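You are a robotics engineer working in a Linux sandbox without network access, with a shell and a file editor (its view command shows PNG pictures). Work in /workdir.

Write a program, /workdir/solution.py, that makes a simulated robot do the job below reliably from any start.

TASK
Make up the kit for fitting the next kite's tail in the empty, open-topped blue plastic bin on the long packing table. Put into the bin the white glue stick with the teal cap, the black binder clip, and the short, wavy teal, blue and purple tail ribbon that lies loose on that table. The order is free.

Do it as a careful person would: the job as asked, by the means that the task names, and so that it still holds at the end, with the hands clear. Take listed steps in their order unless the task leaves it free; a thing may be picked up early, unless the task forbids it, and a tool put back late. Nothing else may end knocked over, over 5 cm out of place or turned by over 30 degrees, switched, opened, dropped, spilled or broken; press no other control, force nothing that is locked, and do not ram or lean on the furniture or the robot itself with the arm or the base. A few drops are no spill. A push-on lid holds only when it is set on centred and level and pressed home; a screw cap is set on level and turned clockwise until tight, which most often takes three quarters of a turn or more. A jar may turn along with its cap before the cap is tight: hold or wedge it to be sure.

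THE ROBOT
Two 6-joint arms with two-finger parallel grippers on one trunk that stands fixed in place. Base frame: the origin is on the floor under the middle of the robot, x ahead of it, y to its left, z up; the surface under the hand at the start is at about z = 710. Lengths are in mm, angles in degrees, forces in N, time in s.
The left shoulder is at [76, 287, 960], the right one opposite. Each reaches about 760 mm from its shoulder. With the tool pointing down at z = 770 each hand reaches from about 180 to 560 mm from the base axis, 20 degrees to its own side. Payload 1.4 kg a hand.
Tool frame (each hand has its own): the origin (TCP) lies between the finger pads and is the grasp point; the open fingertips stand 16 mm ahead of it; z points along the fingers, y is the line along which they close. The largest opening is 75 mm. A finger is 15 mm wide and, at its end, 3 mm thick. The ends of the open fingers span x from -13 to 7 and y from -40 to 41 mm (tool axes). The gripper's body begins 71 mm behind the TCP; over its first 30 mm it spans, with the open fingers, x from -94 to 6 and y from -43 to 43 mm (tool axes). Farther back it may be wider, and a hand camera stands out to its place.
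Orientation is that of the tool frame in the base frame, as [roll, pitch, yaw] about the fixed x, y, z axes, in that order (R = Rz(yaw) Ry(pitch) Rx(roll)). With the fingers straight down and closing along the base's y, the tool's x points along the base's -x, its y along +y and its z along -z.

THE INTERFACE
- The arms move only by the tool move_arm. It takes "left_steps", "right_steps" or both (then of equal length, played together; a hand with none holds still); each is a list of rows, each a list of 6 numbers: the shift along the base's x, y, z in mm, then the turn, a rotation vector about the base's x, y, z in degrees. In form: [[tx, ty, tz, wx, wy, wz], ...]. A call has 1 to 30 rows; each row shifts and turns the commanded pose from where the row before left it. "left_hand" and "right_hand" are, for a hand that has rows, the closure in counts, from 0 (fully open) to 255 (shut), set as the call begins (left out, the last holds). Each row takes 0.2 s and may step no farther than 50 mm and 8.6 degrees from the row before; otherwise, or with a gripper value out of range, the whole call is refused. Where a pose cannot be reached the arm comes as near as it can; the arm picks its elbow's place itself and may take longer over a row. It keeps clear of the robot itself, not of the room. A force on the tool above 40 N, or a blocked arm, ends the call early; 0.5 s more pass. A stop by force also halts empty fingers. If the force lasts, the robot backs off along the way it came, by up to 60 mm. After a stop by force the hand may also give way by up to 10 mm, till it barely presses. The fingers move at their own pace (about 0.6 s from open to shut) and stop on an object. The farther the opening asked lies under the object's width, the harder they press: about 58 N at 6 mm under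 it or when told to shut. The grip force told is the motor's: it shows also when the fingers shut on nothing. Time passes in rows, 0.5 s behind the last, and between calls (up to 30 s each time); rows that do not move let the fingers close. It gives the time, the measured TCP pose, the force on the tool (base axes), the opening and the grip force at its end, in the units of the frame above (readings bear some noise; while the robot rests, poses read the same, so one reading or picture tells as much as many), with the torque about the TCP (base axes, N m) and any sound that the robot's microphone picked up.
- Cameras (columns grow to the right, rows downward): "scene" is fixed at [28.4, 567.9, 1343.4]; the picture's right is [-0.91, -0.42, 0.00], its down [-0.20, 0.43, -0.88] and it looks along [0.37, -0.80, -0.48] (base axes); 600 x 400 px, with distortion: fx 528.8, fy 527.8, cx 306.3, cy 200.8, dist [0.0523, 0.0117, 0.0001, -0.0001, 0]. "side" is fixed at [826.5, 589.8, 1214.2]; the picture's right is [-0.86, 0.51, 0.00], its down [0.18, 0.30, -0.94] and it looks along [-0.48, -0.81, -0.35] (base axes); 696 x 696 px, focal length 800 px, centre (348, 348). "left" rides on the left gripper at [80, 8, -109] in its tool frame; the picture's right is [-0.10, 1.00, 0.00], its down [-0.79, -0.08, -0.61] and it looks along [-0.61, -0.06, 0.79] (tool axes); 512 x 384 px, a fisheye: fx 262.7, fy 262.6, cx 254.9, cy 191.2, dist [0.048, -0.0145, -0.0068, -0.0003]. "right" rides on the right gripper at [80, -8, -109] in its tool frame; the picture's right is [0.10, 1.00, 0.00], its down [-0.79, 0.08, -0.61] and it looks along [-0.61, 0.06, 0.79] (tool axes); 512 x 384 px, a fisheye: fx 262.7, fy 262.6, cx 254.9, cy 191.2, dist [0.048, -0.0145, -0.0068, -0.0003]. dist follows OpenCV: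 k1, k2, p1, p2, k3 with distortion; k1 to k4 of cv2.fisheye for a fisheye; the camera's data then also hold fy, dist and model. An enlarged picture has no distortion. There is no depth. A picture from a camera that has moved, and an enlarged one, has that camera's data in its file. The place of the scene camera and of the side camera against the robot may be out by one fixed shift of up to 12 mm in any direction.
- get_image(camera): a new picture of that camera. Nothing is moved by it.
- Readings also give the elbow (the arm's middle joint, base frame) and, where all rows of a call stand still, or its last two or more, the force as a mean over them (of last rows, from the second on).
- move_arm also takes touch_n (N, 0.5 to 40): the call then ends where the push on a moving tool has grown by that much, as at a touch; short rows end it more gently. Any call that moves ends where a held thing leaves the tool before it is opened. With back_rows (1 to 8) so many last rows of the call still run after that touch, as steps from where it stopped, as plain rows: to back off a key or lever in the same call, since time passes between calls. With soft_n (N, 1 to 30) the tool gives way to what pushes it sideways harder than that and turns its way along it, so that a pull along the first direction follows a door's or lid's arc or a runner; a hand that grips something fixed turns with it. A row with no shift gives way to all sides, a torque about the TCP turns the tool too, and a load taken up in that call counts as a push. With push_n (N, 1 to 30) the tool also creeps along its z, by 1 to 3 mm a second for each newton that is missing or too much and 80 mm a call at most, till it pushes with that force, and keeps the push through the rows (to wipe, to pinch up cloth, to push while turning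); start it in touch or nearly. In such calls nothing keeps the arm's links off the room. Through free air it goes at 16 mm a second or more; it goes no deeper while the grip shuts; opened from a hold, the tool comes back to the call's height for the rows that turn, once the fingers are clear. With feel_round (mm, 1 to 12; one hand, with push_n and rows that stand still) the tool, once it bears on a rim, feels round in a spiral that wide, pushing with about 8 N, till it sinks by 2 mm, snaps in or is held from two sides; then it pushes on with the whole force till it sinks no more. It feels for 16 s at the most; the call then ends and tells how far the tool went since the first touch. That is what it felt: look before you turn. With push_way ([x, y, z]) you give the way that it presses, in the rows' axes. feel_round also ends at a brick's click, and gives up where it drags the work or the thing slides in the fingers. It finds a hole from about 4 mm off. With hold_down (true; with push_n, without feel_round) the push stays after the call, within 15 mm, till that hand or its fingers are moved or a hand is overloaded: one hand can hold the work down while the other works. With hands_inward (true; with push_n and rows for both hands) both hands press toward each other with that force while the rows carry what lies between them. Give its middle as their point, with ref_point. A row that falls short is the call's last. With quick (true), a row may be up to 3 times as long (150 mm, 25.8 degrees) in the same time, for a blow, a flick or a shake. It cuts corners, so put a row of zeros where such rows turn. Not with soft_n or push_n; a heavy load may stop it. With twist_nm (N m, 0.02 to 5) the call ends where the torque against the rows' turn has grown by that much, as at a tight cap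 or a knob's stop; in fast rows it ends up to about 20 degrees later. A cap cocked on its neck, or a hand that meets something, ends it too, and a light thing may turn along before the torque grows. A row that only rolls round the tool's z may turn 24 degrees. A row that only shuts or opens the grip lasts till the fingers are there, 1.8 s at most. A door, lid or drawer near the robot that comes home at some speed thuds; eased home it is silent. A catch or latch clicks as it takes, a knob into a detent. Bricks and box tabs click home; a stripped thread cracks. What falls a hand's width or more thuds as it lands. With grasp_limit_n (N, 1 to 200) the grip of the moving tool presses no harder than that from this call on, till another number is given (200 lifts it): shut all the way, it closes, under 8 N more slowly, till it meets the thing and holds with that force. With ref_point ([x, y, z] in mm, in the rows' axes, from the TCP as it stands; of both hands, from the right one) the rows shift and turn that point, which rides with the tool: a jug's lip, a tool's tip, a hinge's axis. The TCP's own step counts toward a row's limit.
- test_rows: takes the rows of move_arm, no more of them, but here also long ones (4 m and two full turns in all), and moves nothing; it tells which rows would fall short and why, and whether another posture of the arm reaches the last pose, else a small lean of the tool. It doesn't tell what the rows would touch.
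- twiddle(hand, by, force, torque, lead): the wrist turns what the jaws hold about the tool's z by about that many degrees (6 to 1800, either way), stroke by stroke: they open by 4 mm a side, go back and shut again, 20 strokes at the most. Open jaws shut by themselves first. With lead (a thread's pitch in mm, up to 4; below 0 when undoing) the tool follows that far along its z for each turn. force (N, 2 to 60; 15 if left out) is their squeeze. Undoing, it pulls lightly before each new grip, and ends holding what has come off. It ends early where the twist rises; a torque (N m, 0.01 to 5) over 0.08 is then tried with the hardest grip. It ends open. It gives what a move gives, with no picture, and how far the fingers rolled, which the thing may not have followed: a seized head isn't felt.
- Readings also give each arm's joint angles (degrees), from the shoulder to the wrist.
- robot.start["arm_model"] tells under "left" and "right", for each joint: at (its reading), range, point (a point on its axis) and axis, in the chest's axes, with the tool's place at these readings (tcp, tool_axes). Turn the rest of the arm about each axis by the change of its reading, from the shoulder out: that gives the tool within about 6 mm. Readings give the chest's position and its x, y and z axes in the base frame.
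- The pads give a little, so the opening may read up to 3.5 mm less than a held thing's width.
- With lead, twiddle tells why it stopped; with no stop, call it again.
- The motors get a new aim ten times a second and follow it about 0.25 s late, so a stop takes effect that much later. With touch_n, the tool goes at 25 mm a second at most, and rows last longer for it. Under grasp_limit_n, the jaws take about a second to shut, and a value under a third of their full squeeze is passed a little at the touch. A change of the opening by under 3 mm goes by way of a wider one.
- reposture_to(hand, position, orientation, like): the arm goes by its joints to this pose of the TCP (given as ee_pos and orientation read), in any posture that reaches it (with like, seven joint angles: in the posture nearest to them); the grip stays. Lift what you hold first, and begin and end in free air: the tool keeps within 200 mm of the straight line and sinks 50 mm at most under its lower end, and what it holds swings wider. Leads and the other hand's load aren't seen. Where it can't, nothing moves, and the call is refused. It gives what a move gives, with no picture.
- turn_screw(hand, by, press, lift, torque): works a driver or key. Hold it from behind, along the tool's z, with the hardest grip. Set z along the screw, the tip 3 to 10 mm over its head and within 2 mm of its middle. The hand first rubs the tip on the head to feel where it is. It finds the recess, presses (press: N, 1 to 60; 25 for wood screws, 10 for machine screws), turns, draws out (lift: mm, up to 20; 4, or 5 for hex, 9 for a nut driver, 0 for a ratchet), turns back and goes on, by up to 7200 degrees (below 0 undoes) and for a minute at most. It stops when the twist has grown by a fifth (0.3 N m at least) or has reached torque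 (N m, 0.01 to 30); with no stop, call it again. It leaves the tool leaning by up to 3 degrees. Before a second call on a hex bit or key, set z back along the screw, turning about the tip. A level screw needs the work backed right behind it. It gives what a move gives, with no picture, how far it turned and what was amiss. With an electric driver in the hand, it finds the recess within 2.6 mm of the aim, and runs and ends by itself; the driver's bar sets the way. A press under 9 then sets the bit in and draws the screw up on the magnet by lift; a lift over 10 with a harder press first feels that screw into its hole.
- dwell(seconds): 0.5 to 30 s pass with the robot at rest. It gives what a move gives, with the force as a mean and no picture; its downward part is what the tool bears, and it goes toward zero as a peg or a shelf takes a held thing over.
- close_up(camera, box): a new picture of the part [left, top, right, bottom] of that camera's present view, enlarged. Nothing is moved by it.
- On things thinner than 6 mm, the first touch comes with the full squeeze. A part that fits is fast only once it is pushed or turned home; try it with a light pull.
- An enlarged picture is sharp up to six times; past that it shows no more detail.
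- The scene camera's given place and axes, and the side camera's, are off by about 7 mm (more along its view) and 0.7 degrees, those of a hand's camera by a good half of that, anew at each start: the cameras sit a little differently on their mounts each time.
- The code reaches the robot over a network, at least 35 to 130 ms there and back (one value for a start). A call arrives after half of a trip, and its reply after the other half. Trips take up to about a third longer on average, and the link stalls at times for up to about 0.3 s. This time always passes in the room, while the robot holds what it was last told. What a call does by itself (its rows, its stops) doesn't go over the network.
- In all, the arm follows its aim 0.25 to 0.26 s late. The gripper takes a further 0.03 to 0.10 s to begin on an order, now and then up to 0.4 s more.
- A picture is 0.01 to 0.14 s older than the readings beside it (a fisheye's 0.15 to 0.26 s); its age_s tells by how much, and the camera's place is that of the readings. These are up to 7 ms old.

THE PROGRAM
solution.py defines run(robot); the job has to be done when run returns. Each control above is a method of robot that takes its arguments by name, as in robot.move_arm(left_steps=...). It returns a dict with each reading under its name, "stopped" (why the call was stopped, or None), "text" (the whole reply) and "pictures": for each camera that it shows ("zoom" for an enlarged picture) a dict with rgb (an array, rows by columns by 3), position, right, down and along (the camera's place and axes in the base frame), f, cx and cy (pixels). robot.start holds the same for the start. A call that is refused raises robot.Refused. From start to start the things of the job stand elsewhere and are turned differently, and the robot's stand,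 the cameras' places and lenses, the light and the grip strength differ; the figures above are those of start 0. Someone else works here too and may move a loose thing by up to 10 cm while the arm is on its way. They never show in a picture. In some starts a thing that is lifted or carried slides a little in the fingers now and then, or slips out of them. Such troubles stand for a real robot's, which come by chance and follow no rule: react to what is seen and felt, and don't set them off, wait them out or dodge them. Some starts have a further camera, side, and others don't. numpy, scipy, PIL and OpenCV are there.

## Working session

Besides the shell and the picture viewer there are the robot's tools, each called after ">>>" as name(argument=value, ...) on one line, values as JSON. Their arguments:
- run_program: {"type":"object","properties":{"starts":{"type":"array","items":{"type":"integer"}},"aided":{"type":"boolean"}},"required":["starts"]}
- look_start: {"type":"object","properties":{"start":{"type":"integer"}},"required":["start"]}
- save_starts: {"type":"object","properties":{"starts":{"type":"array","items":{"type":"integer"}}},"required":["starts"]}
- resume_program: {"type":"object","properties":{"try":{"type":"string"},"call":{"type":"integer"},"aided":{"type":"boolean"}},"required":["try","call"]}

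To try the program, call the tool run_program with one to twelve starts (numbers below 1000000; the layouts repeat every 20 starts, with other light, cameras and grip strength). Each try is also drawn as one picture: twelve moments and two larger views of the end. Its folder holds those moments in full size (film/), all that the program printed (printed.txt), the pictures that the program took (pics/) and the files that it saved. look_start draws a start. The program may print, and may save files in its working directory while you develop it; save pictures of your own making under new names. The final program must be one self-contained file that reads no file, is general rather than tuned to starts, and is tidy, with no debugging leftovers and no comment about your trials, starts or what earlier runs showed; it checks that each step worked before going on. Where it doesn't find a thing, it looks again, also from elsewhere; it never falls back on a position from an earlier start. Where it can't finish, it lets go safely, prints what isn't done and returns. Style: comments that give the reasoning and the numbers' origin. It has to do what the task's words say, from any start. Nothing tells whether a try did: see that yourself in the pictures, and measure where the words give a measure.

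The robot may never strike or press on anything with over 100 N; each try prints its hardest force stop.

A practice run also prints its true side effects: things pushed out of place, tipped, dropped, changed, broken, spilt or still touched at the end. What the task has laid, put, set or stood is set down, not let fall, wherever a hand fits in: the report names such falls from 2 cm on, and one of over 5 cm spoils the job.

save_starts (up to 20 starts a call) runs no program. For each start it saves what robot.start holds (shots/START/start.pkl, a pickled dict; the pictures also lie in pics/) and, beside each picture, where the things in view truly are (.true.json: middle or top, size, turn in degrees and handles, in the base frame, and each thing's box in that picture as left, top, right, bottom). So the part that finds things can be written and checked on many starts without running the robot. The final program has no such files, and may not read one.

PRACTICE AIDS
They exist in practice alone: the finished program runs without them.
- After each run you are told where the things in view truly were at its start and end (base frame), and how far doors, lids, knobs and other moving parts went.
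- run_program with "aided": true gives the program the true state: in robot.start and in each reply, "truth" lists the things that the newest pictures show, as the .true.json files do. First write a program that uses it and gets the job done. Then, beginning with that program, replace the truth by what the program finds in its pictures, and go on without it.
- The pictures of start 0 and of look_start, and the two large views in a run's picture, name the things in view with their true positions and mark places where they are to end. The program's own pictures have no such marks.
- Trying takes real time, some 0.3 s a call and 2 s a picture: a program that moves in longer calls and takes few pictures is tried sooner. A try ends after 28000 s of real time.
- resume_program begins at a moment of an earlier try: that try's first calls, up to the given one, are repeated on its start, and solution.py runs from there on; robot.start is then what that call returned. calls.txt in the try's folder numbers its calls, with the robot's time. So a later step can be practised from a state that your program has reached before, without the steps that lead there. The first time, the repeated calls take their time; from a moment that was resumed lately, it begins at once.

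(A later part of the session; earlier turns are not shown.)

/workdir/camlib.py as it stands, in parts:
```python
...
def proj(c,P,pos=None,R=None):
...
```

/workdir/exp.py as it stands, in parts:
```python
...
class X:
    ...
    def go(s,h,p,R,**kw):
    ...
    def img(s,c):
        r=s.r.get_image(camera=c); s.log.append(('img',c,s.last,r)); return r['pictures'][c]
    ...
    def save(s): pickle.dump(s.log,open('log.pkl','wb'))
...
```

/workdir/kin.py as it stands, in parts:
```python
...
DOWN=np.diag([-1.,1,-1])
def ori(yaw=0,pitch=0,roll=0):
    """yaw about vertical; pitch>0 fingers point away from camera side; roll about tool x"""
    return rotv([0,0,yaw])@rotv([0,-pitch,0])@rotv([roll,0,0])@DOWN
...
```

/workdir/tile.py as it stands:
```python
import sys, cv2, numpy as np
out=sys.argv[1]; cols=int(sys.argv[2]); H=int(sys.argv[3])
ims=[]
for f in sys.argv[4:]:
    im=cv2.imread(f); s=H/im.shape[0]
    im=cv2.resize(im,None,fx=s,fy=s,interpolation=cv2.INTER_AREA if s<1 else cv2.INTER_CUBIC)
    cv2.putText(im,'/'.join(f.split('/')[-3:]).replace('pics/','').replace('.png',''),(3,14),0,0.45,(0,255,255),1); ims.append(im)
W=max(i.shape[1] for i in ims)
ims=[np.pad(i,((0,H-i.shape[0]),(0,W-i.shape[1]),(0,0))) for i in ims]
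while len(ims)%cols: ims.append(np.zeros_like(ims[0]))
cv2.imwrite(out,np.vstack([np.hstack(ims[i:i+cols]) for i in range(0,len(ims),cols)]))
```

```bash
cd /workdir; grep -v "glue\|bin marked\|binder" runs/005_start0/printed.txt | cut -c1-220; P=runs/005_start0/pics; python3 tile.py view/a.png 4 480 $(ls $P/*zoom.png); python3 tile.py view/b.png 4 384 $(ls $P/*left.png | tail -7)
```

```text
 right t 2.2 pos [ 281.1 -332.4  981.7] err [ 1.1 -2.4  1.7] [-0.3  0.3 -0.2] F [3.5, 0.9, 1.8] [4.94, -0.24, 1.91] gap 74.6 0.1 stop None []
 left t 5.1 pos [401.8  31.3 863.5] err [-2.1 -1.9  3.1] [ 0.4 -0.1 -0.6] F [-4.1, 1.4, 0.1] [-5.08, 2.66, -0.16] gap 40.1 0.0 stop None []
 left t 7.0 pos [406.9  31.3 761.4] err [ 2.7 -1.7  5.2] [-0.1 -0.9 -0.3] F [-0.1, -0.6, 1.9] [-0.69, -0.23, 1.92] gap 40.1 0.0 stop None []
 left t 8.1 pos [406.3  31.7 756.9] err [ 2.1 -1.3  4.7] [-0.  -0.7 -0.3] F [-0.3, -0.8, 2.7] None gap 40.1 0.1 stop None []
 left t 9.1 pos [406.8  31.7 753.1] err [ 2.6 -1.3  4.9] [-0.1 -0.8 -0.3] F [0.1, -1.0, 1.4] None gap 40.1 0.0 stop None []
 left t 10.1 pos [406.6  31.6 747.9] err [ 2.4 -1.4  3.7] [ 0.  -0.7 -0.3] F [0.1, 1.4, 0.4] None gap 40.1 0.1 stop None []
 left t 11.1 pos [406.5  31.3 744.9] err [ 2.3 -1.7  4.7] [ 0.  -0.7 -0.3] F [-0.3, -0.1, 2.0] None gap 40.1 0.0 stop None []
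 left t 12.1 pos [406.9  31.3 741.1] err [ 2.7 -1.7  4.9] [-0.  -0.7 -0.3] F [0.0, 0.2, 1.3] None gap 40.1 0.1 stop None []
 left t 13.1 pos [406.5  31.6 737.2] err [ 2.3 -1.4  5. ] [-0.  -0.7 -0.3] F [1.3, -0.4, 1.0] None gap 40.1 0.0 stop None []
 left t 14.1 pos [406.4  31.8 732.7] err [ 2.2 -1.2  4.5] [ 0.  -0.7 -0.3] F [-1.6, 0.3, 2.3] None gap 40.1 0.0 stop None []
 left t 15.1 pos [406.5  31.7 730.2] err [ 2.3 -1.3  6. ] [ 0.  -0.7 -0.3] F [-1.5, 0.9, 2.2] None gap 40.1 0.0 stop None []
 left t 16.1 pos [406.4  31.5 729.9] err [ 2.2 -1.5  9.7] [ 0.  -0.7 -0.3] F [-1.5, 1.1, 4.1] None gap 40.1 0.2 stop None []
 left t 17.1 pos [406.2  31.6 729.4] err [ 2.  -1.4 13.2] [ 0.  -0.7 -0.3] F [-0.3, 0.0, 6.4] None gap 40.1 0.5 stop None []
 left t 18.1 pos [406.6  32.1 729.2] err [ 2.4 -0.9 17. ] [-0.2 -0.6 -0.2] F [-0.1, 0.7, 7.2] None gap 40.3 0.4 stop None []
 left t 19.0 pos [405.7  30.9 728.8] err [ 1.5 -2.1 20.6] [-0.4 -0.3 -0.3] F [-5.2, 5.0, 10.6] None gap 40.3 1.0 stop None []
       {'name': 'curled ribbon', 'centre': [422.0, 39.0, 714.0], 'corners': [[408.0, 117.0, 710.0], [417.0, -24.0, 715.0], [459.0, -34.0, 710.0], [426.0, 128.0, 710.0]], 'top_z': 720.0}
 left t 21.2 pos [402.5  33.  728.5] err [-1.7  0.  20.3] [-0.1  0.4 -0.6] F [-2.8, 2.2, 10.5] [-2.75, 2.3, 9.93] gap 1.5 57.8 stop None []
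       {'name': 'curled ribbon', 'centre': [434.0, 54.0, 714.0], 'corners': [[398.0, 26.0, 721.0], [434.0, 17.0, 721.0], [461.0, 111.0, 710.0], [441.0, 110.0, 716.0]], 'top_z': 721.0}
 left t 22.8 pos [400.   35.1 750.4] err [-4.2  2.1 -7.8] [ 0.2  1.  -0.5] F [0.9, 0.1, -1.9] [0.72, -0.12, -2.87] gap 1.5 57.6 stop None []
       {'name': 'curled ribbon', 'centre': [428.0, 57.0, 724.0], 'corners': [[395.0, 28.0, 741.0], [432.0, 19.0, 734.0], [441.0, 118.0, 710.0], [431.0, 115.0, 728.0]], 'top_z': 741.0}
 left t 24.7 pos [402.1  33.  851.6] err [-2.1  0.  -6.6] [ 0.1  0.9 -0.4] F [0.2, 0.3, -0.7] [1.19, -0.63, -2.36] gap 1.5 57.1 stop None []
       {'name': 'curled ribbon', 'centre': [421.0, 57.0, 820.0], 'corners': [[386.0, 36.0, 822.0], [445.0, 29.0, 799.0], [448.0, 90.0, 808.0], [428.0, 113.0, 821.0]], 'top_z': 842.0}
 left t 26.9 pos [408.9  30.6 745.5] err [ 4.7 -2.4  5.3] [-0.7 -0.5 -0.4] F [0.1, 0.3, 1.6] [-1.11, 0.54, 1.86] gap 1.5 58.1 stop None []
       {'name': 'curled ribbon', 'centre': [424.0, 58.0, 720.0], 'corners': [[396.0, 23.0, 713.0], [400.0, 17.0, 726.0], [459.0, 86.0, 710.0], [453.0, 113.0, 710.0]], 'top_z': 737.0}
 left t 28.8 pos [409.1  30.8 745.2] err [ 4.9 -2.2  5. ] [-0.5 -0.6 -0.1] F [0.2, 0.0, 1.3] [0.05, 0.06, 1.38] gap 30.4 0.0 stop None []
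       {'name': 'curled ribbon', 'centre': [426.0, 58.0, 718.0], 'corners': [[391.0, 35.0, 714.0], [406.0, 14.0, 726.0], [463.0, 89.0, 710.0], [455.0, 115.0, 710.0]], 'top_z': 733.0}
 left t 31.0 pos [402.1  34.9 854.4] err [-2.1  1.9 -5.8] [ 0.3  0.7 -0.1] F [0.0, -0.7, -1.3] [0.36, -0.24, -2.2] gap 30.4 0.0 stop None []
       {'name': 'curled ribbon', 'centre': [423.0, 59.0, 718.0], 'corners': [[387.0, 39.0, 714.0], [400.0, 16.0, 725.0], [460.0, 89.0, 710.0], [452.0, 114.0, 710.0]], 'top_z': 732.0}
```

View /workdir/view/a.png

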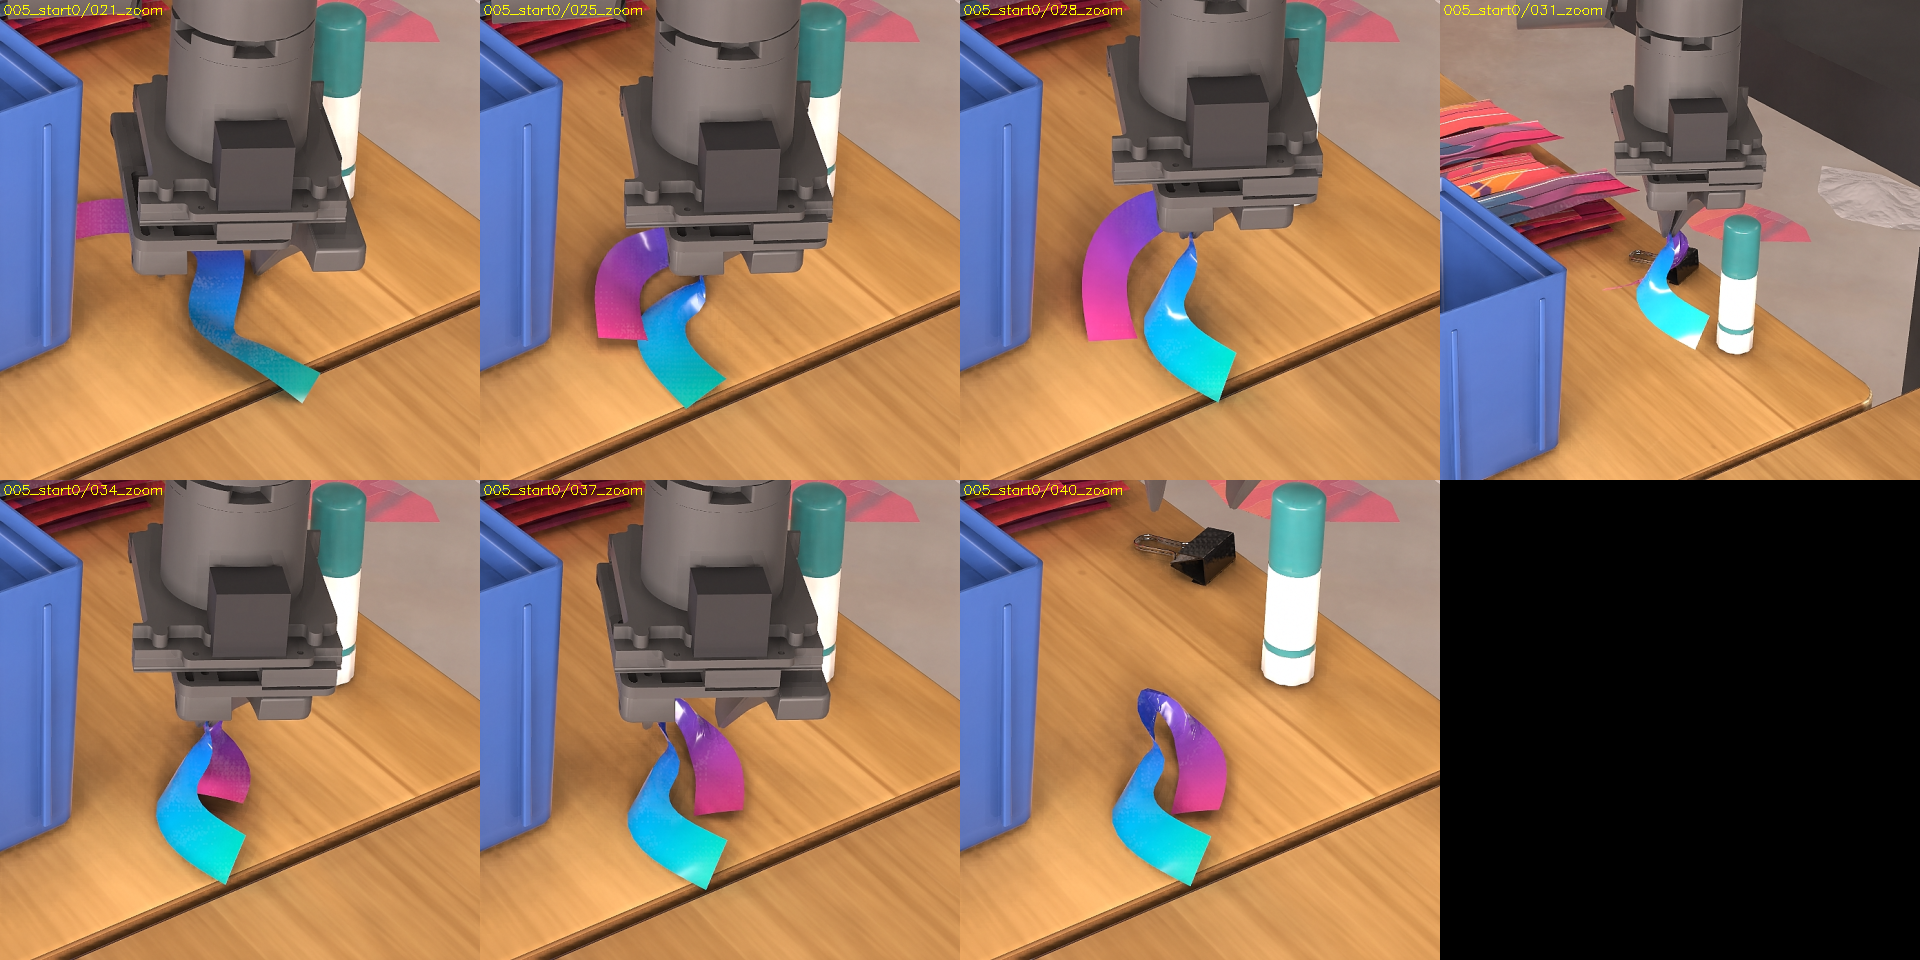

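View /workdir/view/b.png

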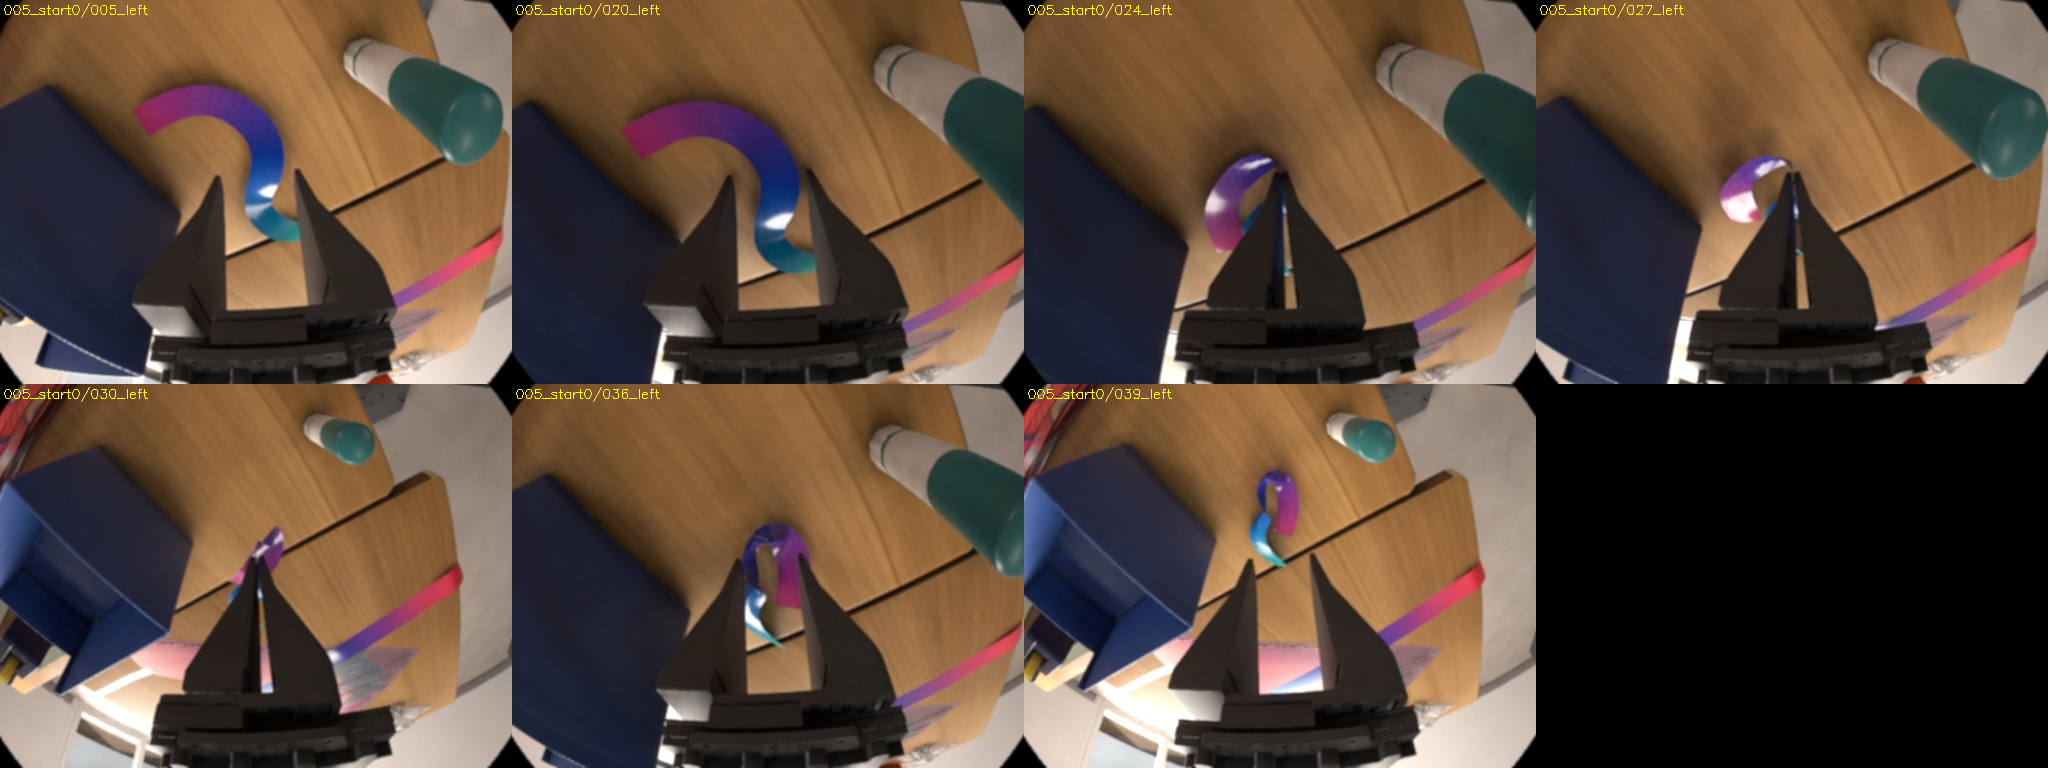

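```bash
cd /workdir; df -h . | tail -1; cat > solution.py <<'E'
import sys; sys.path.insert(0,'/workdir')
from exp import *
X.show=lambda *a,**k:None
SURVEY=[((300,-130,960),0,0,0),((330,-50,900),-45,0,0),((380,-20,930),0,10,0),((450,-10,930),25,20,0),((530,-20,910),90,0,-30),((380,-30,900),90,0,-10)]
def run(robot):
    x=X(robot)
    x.go('left',[280,330,980],DOWN)
    for h,sg in (('right',1),('left',-1)):
        for p,yaw,pit,roll in SURVEY:
            p=np.array(p)*[1,sg,1]
            if x.go(h,p,ori(sg*yaw,pit,sg*roll)) is not None: x.img(h)
        x.go(h,[280,-330*sg,980],DOWN)
    x.save()
E
python3 - <<'E'
import pickle,numpy as np,cv2
from camlib import *
V=pickle.load(open('runs/003_start0/sfm.pkl','rb'))
# beam: overlay a candidate box
out=[]
for k in (6,18,1,19):
    h,r,c,p,R=V[k]; im=cv2.resize(np.clip(c['rgb'][:,:,::-1]*2.0,0,255).astype(np.uint8),None,fx=1.5,fy=1.5)
    for x,z,col in ((140,893,(0,255,0)),(140,833,(0,0,255))):
        for q in proj(c,np.c_[np.full(60,x),np.linspace(-420,420,60),np.full(60,z)],p,R): cv2.circle(im,tuple((q*1.5).astype(int)),1,col,-1)
    out.append(im)
for i in (1,16):
    c=pickle.load(open(f'shots/{i}/start.pkl','rb'))['pictures']['side']; im=c['rgb'][:,:,::-1].copy()
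    for x,z,col in ((140,893,(0,255,0)),(140,833,(0,0,255))):
        for q in proj(c,np.c_[np.full(60,x),np.linspace(-420,420,60),np.full(60,z)]): cv2.circle(im,tuple((q).astype(int)),1,col,-1)
    out.append(np.pad(im[-576:],((0,0),(0,72),(0,0))))
cv2.imwrite('view/a.png',np.vstack([np.hstack(out[:3]),np.hstack(out[3:])]))
E
```

```text
/dev/vda        252G  1.7G   80G   2% /
```

View /workdir/view/a.png

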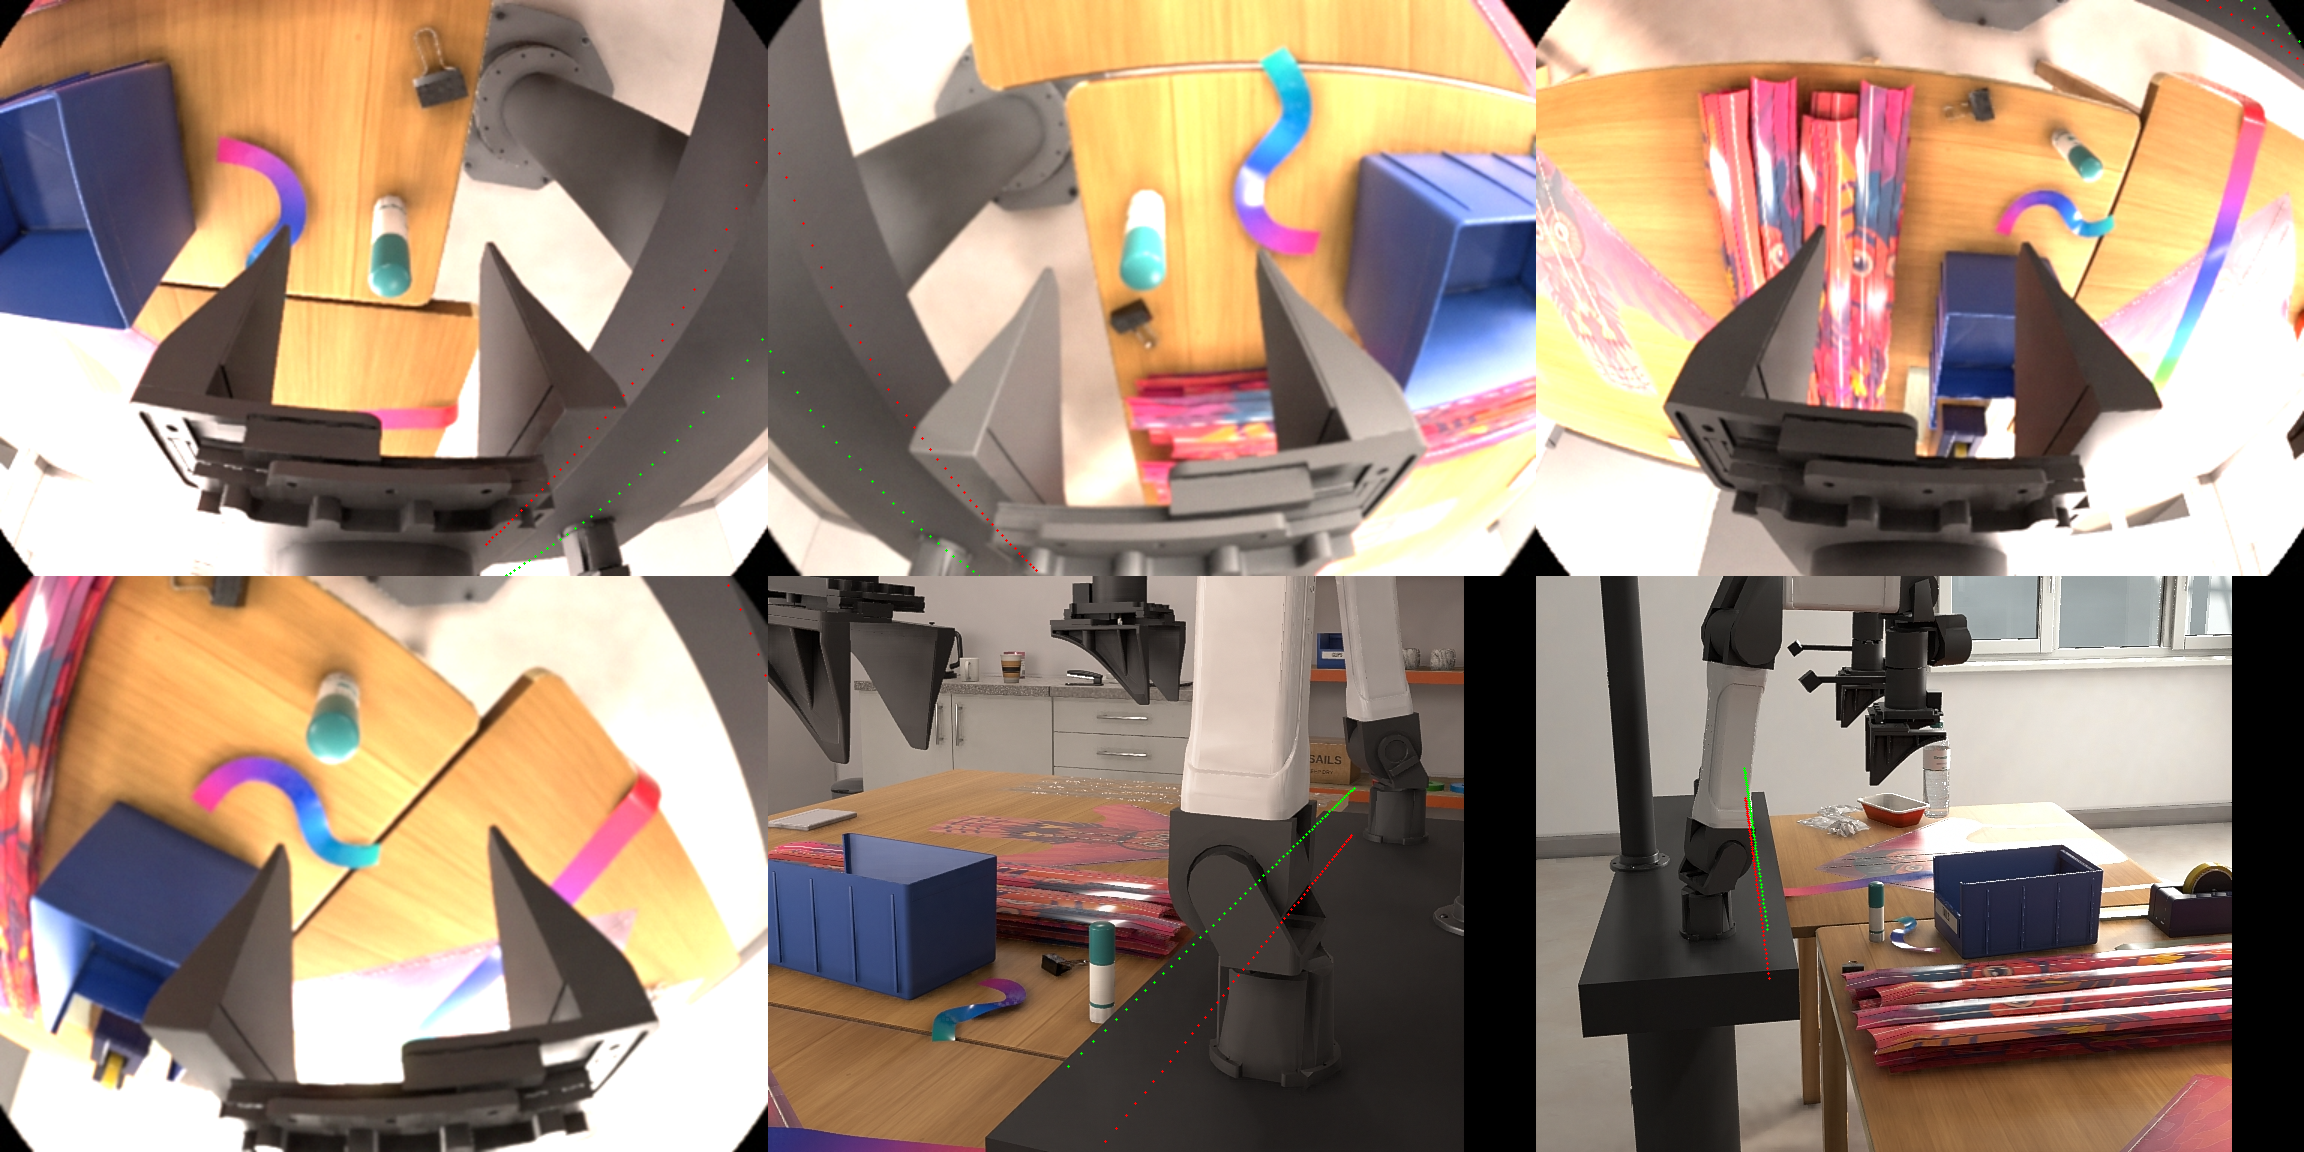

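>>> run_program(starts=[100,101,102,103,104,105,106,107,108,109], aided=true)

```text
start 100: the program ran to its end; ended at 38 s after 27 calls; force stops 0; side effects: none; picture: runs/006_start100/film.png
truly, at the start (base frame, mm): glue stick middle [324.0, 16.0, 758.0], turned -91.0 degrees; bin marked TAILS middle [604.0, -15.0, 773.0], turned 93.0 degrees; binder clip middle [308.0, -96.0, 718.0], turned -156.0 degrees; curled ribbon middle [422.0, 39.0, 714.0]; kite rod middle [545.0, 224.0, 711.0]
truly, at the end (base frame, mm): glue stick middle [324.0, 16.0, 758.0], turned -91.0 degrees; bin marked TAILS middle [604.0, -15.0, 773.0], turned 93.0 degrees; binder clip middle [308.0, -96.0, 718.0], turned -156.0 degrees; curled ribbon middle [422.0, 39.0, 714.0]; long rainbow tail middle [496.0, 340.0, 695.0]; kite rod middle [497.0, 426.0, 711.0]; kite rod middle [545.0, 224.0, 711.0]; kite rod middle [541.0, 471.0, 711.0]; packed kite middle [658.0, -354.0, 746.0]; crumpled tissue middle [388.0, 662.0, 717.0]; packed kite middle [645.0, -296.0, 746.0]; kite rod middle [553.0, -560.0, 711.0]; kite with tails middle [620.0, 429.0, 710.0]; packed kite middle [649.0, -354.0, 722.0], turned 90.0 degrees

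start 101: the program ran to its end; ended at 37 s after 27 calls; force stops 0; side effects: none; picture: runs/006_start101/film.png
truly, at the start (base frame, mm): glue stick middle [301.0, -31.0, 758.0], turned -37.0 degrees; bin marked TAILS middle [600.0, -83.0, 772.0], turned 81.0 degrees; binder clip middle [392.0, -148.0, 718.0], turned 146.0 degrees; curled ribbon middle [422.0, -11.0, 714.0]; kite rod middle [497.0, 376.0, 711.0]; long rainbow tail middle [496.0, 290.0, 695.0]; kite rod middle [541.0, 421.0, 711.0]; kite rod middle [545.0, 174.0, 711.0]; crumpled tissue middle [388.0, 612.0, 717.0]
truly, at the end (base frame, mm): glue stick middle [301.0, -31.0, 758.0], turned -37.0 degrees; bin marked TAILS middle [600.0, -83.0, 772.0], turned 81.0 degrees; binder clip middle [392.0, -148.0, 718.0], turned 146.0 degrees; curled ribbon middle [422.0, -11.0, 714.0]; kite rod middle [497.0, 376.0, 711.0]; long rainbow tail middle [496.0, 290.0, 695.0]; kite rod middle [541.0, 421.0, 711.0]; crumpled tissue middle [388.0, 612.0, 717.0]; kite rod middle [545.0, 174.0, 711.0]; kite with tails middle [620.0, 379.0, 710.0]; kite rod middle [532.0, 580.0, 711.0]; packed kite middle [658.0, -404.0, 746.0]; packed kite middle [645.0, -346.0, 746.0]; packed kite middle [649.0, -287.0, 730.0], turned 90.0 degrees

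start 102: the program ran to its end; ended at 37 s after 27 calls; force stops 0; side effects: none; picture: runs/006_start102/film.png
truly, at the start (base frame, mm): glue stick middle [316.0, 1.0, 758.0], turned 108.0 degrees; bin marked TAILS middle [554.0, -16.0, 773.0], turned 93.0 degrees; binder clip middle [246.0, -31.0, 718.0], turned 99.0 degrees; curled ribbon middle [372.0, 39.0, 714.0]; kite rod middle [495.0, 223.0, 711.0]; long rainbow tail middle [446.0, 340.0, 695.0]
truly, at the end (base frame, mm): glue stick middle [316.0, 1.0, 758.0], turned 108.0 degrees; bin marked TAILS middle [554.0, -16.0, 773.0], turned 93.0 degrees; binder clip middle [246.0, -31.0, 718.0], turned 99.0 degrees; curled ribbon middle [372.0, 39.0, 714.0]; long rainbow tail middle [446.0, 340.0, 695.0]; kite rod middle [447.0, 426.0, 711.0]; kite rod middle [495.0, 223.0, 711.0]; kite rod middle [491.0, 470.0, 711.0]; packed kite middle [608.0, -355.0, 746.0]; packed kite middle [594.0, -296.0, 746.0]; kite with tails middle [570.0, 428.0, 710.0]; packed kite middle [598.0, -355.0, 722.0], turned 90.0 degrees; packed kite middle [599.0, -237.0, 730.0], turned 90.0 degrees; kite rod middle [503.0, -560.0, 711.0]; packed kite middle [625.0, -354.0, 738.0], turned 90.0 degrees; packed kite middle [634.0, -237.0, 746.0]

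start 103: the program ran to its end; ended at 39 s after 27 calls; force stops 0; side effects: none; picture: runs/006_start103/film.png
truly, at the start (base frame, mm): glue stick middle [339.0, 145.0, 758.0], turned 145.0 degrees; bin marked TAILS middle [604.0, 34.0, 773.0], turned 93.0 degrees; binder clip middle [354.0, -12.0, 718.0], turned 96.0 degrees; curled ribbon middle [422.0, 89.0, 714.0]; packed kite middle [658.0, -305.0, 746.0]; packed kite middle [644.0, -246.0, 746.0]; packed kite middle [648.0, -305.0, 722.0], turned 90.0 degrees; packed kite middle [675.0, -304.0, 738.0], turned 90.0 degrees; kite rod middle [553.0, -510.0, 711.0]; packed kite middle [649.0, -187.0, 730.0], turned 90.0 degrees; packed kite middle [688.0, -247.0, 738.0], turned 90.0 degrees; packed kite middle [684.0, -187.0, 746.0]; packed kite middle [696.0, -304.0, 730.0], turned 90.0 degrees; packed kite middle [679.0, -188.0, 738.0], turned 90.0 degrees; packed kite middle [645.0, -131.0, 746.0]; packed kite middle [642.0, -130.0, 722.0], turned 90.0 degrees
truly, at the end (base frame, mm): glue stick middle [339.0, 145.0, 758.0], turned 145.0 degrees; bin marked TAILS middle [604.0, 34.0, 773.0], turned 93.0 degrees; binder clip middle [354.0, -12.0, 718.0], turned 96.0 degrees; curled ribbon middle [422.0, 89.0, 714.0]; long rainbow tail middle [496.0, 390.0, 695.0]; kite rod middle [497.0, 476.0, 711.0]; kite rod middle [545.0, 273.0, 711.0]; kite rod middle [541.0, 520.0, 711.0]; kite rod middle [553.0, -510.0, 711.0]; packed kite middle [658.0, -305.0, 746.0]; packed kite middle [644.0, -246.0, 746.0]; packed kite middle [648.0, -305.0, 722.0], turned 90.0 degrees

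start 104: the program ran to its end; ended at 39 s after 27 calls; force stops 0; side effects: none; picture: runs/006_start104/film.png
truly, at the start (base frame, mm): glue stick middle [390.0, 28.0, 758.0], turned 129.0 degrees; bin marked TAILS middle [663.0, -7.0, 773.0], turned 92.0 degrees; binder clip middle [358.0, -46.0, 718.0], turned -93.0 degrees; curled ribbon middle [472.0, 39.0, 714.0]; kite rod middle [595.0, 224.0, 711.0]
truly, at the end (base frame, mm): glue stick middle [390.0, 28.0, 758.0], turned 129.0 degrees; bin marked TAILS middle [663.0, -7.0, 773.0], turned 92.0 degrees; binder clip middle [358.0, -46.0, 718.0], turned -93.0 degrees; curled ribbon middle [472.0, 39.0, 714.0]; long rainbow tail middle [546.0, 340.0, 695.0]; kite rod middle [547.0, 426.0, 711.0]; kite rod middle [595.0, 224.0, 711.0]; kite rod middle [591.0, 471.0, 711.0]

start 105: the program ran to its end; ended at 39 s after 27 calls; force stops 0; side effects: none; picture: runs/006_start105/film.png
truly, at the start (base frame, mm): glue stick middle [302.0, 148.0, 758.0], turned 96.0 degrees; bin marked TAILS middle [604.0, 34.0, 773.0], turned 93.0 degrees; binder clip middle [357.0, 18.0, 718.0], turned -45.0 degrees; curled ribbon middle [422.0, 89.0, 714.0]; packed kite middle [658.0, -305.0, 746.0]; packed kite middle [644.0, -246.0, 746.0]; packed kite middle [648.0, -305.0, 722.0], turned 90.0 degrees; kite rod middle [553.0, -510.0, 711.0]; packed kite middle [675.0, -304.0, 738.0], turned 90.0 degrees; packed kite middle [649.0, -187.0, 730.0], turned 90.0 degrees; packed kite middle [664.0, -303.0, 714.0], turned 90.0 degrees; packed kite middle [688.0, -247.0, 738.0], turned 90.0 degrees; packed kite middle [684.0, -187.0, 746.0]; packed kite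 middle [696.0, -304.0, 730.0], turned 90.0 degrees; packed kite middle [679.0, -188.0, 738.0], turned 90.0 degrees; packed kite middle [645.0, -131.0, 746.0]
truly, at the end (base frame, mm): glue stick middle [302.0, 148.0, 758.0], turned 96.0 degrees; bin marked TAILS middle [604.0, 34.0, 773.0], turned 93.0 degrees; binder clip middle [357.0, 18.0, 718.0], turned -45.0 degrees; curled ribbon middle [422.0, 89.0, 714.0]; long rainbow tail middle [496.0, 390.0, 695.0]; kite rod middle [497.0, 476.0, 711.0]; kite rod middle [545.0, 273.0, 711.0]; kite rod middle [541.0, 520.0, 711.0]; kite rod middle [553.0, -510.0, 711.0]; packed kite middle [658.0, -305.0, 746.0]; packed kite middle [648.0, -305.0, 722.0], turned 90.0 degrees; packed kite middle [644.0, -246.0, 746.0]

start 106: the program ran to its end; ended at 39 s after 27 calls; force stops 0; side effects: none; picture: runs/006_start106/film.png
truly, at the start (base frame, mm): glue stick middle [283.0, 16.0, 758.0], turned 102.0 degrees; bin marked TAILS middle [554.0, -15.0, 773.0], turned 93.0 degrees; binder clip middle [299.0, -65.0, 718.0], turned 175.0 degrees; curled ribbon middle [372.0, 39.0, 714.0]; packed kite middle [595.0, -181.0, 746.0]; kite rod middle [495.0, 224.0, 711.0]; packed kite middle [599.0, -179.0, 730.0], turned 90.0 degrees; packed kite middle [592.0, -180.0, 722.0], turned 90.0 degrees; packed kite middle [599.0, -237.0, 730.0], turned 90.0 degrees; packed kite middle [604.0, -179.0, 714.0], turned 90.0 degrees; packed kite middle [634.0, -237.0, 746.0]; packed kite middle [595.0, -296.0, 746.0]; packed kite middle [629.0, -237.0, 738.0], turned 90.0 degrees; packed kite middle [638.0, -179.0, 738.0], turned 90.0 degrees
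truly, at the end (base frame, mm): glue stick middle [283.0, 16.0, 758.0], turned 102.0 degrees; bin marked TAILS middle [554.0, -15.0, 773.0], turned 93.0 degrees; binder clip middle [299.0, -65.0, 718.0], turned 175.0 degrees; curled ribbon middle [372.0, 39.0, 714.0]; long rainbow tail middle [446.0, 340.0, 695.0]; kite rod middle [447.0, 426.0, 711.0]; kite rod middle [495.0, 224.0, 711.0]; kite rod middle [491.0, 471.0, 711.0]; packed kite middle [608.0, -354.0, 746.0]; packed kite middle [595.0, -296.0, 746.0]; kite with tails middle [570.0, 429.0, 710.0]; packed kite middle [599.0, -354.0, 722.0], turned 90.0 degrees; packed kite middle [599.0, -237.0, 730.0], turned 90.0 degrees; kite rod middle [503.0, -560.0, 711.0]; packed kite middle [625.0, -354.0, 738.0], turned 90.0 degrees; crumpled tissue middle [338.0, 662.0, 717.0]

start 107: the program ran to its end; ended at 36 s after 27 calls; force stops 0; side effects: none; picture: runs/006_start107/film.png
truly, at the start (base frame, mm): glue stick middle [323.0, -8.0, 758.0], turned 22.0 degrees; bin marked TAILS middle [604.0, -65.0, 773.0], turned 93.0 degrees; binder clip middle [409.0, -135.0, 718.0], turned -27.0 degrees; curled ribbon middle [422.0, -11.0, 714.0]; kite rod middle [497.0, 376.0, 711.0]; long rainbow tail middle [496.0, 290.0, 695.0]; kite rod middle [541.0, 421.0, 711.0]; kite rod middle [545.0, 174.0, 711.0]; crumpled tissue middle [388.0, 612.0, 717.0]
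truly, at the end (base frame, mm): glue stick middle [323.0, -8.0, 758.0], turned 22.0 degrees; bin marked TAILS middle [604.0, -65.0, 773.0], turned 93.0 degrees; binder clip middle [409.0, -135.0, 718.0], turned -27.0 degrees; curled ribbon middle [422.0, -11.0, 714.0]; kite rod middle [497.0, 376.0, 711.0]; long rainbow tail middle [496.0, 290.0, 695.0]; kite rod middle [541.0, 421.0, 711.0]; crumpled tissue middle [388.0, 612.0, 717.0]; kite rod middle [545.0, 174.0, 711.0]; kite with tails middle [620.0, 379.0, 710.0]; packed kite middle [658.0, -404.0, 746.0]; packed kite middle [645.0, -346.0, 746.0]; kite rod middle [532.0, 580.0, 711.0]; packed kite middle [649.0, -287.0, 730.0], turned 90.0 degrees

start 108: the program ran to its end; ended at 38 s after 27 calls; force stops 0; side effects: none; picture: runs/006_start108/film.png
truly, at the start (base frame, mm): glue stick middle [306.0, 30.0, 758.0], turned -92.0 degrees; bin marked TAILS middle [588.0, -36.0, 772.0], turned -90.0 degrees; binder clip middle [326.0, -62.0, 718.0], turned -42.0 degrees; curled ribbon middle [422.0, 39.0, 714.0]; kite rod middle [545.0, 223.0, 711.0]
truly, at the end (base frame, mm): glue stick middle [306.0, 30.0, 758.0], turned -92.0 degrees; bin marked TAILS middle [588.0, -36.0, 772.0], turned -90.0 degrees; binder clip middle [326.0, -62.0, 718.0], turned -42.0 degrees; curled ribbon middle [422.0, 39.0, 714.0]; long rainbow tail middle [496.0, 340.0, 695.0]; kite rod middle [497.0, 426.0, 711.0]; kite rod middle [545.0, 223.0, 711.0]; kite rod middle [541.0, 470.0, 711.0]; packed kite middle [658.0, -355.0, 746.0]; crumpled tissue middle [389.0, 662.0, 717.0]; packed kite middle [644.0, -296.0, 746.0]; kite with tails middle [620.0, 428.0, 710.0]; kite rod middle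 [553.0, -560.0, 711.0]; packed kite middle [648.0, -355.0, 722.0], turned 90.0 degrees

start 109: the program ran to its end; ended at 38 s after 27 calls; force stops 0; side effects: none; picture: runs/006_start109/film.png
truly, at the start (base frame, mm): glue stick middle [353.0, 100.0, 758.0], turned 66.0 degrees; bin marked TAILS middle [604.0, 34.0, 773.0], turned 93.0 degrees; binder clip middle [324.0, -12.0, 718.0], turned 107.0 degrees; curled ribbon middle [422.0, 89.0, 714.0]; packed kite middle [658.0, -305.0, 746.0]; packed kite middle [644.0, -246.0, 746.0]; packed kite middle [648.0, -305.0, 722.0], turned 90.0 degrees; kite rod middle [553.0, -510.0, 711.0]; packed kite middle [675.0, -304.0, 738.0], turned 90.0 degrees; packed kite middle [649.0, -187.0, 730.0], turned 90.0 degrees; packed kite middle [688.0, -247.0, 738.0], turned 90.0 degrees; packed kite middle [684.0, -187.0, 746.0]; packed kite middle [696.0, -304.0, 730.0], turned 90.0 degrees; packed kite middle [679.0, -188.0, 738.0], turned 90.0 degrees; packed kite middle [645.0, -131.0, 746.0]; packed kite middle [642.0, -130.0, 722.0], turned 90.0 degrees
truly, at the end (base frame, mm): glue stick middle [353.0, 100.0, 758.0], turned 66.0 degrees; bin marked TAILS middle [604.0, 34.0, 773.0], turned 93.0 degrees; binder clip middle [324.0, -12.0, 718.0], turned 107.0 degrees; curled ribbon middle [422.0, 89.0, 714.0]; long rainbow tail middle [496.0, 390.0, 695.0]; kite rod middle [497.0, 476.0, 711.0]; kite rod middle [545.0, 273.0, 711.0]; kite rod middle [541.0, 520.0, 711.0]; kite rod middle [553.0, -510.0, 711.0]; packed kite middle [658.0, -305.0, 746.0]; packed kite middle [648.0, -305.0, 722.0], turned 90.0 degrees; packed kite middle [644.0, -246.0, 746.0]
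```

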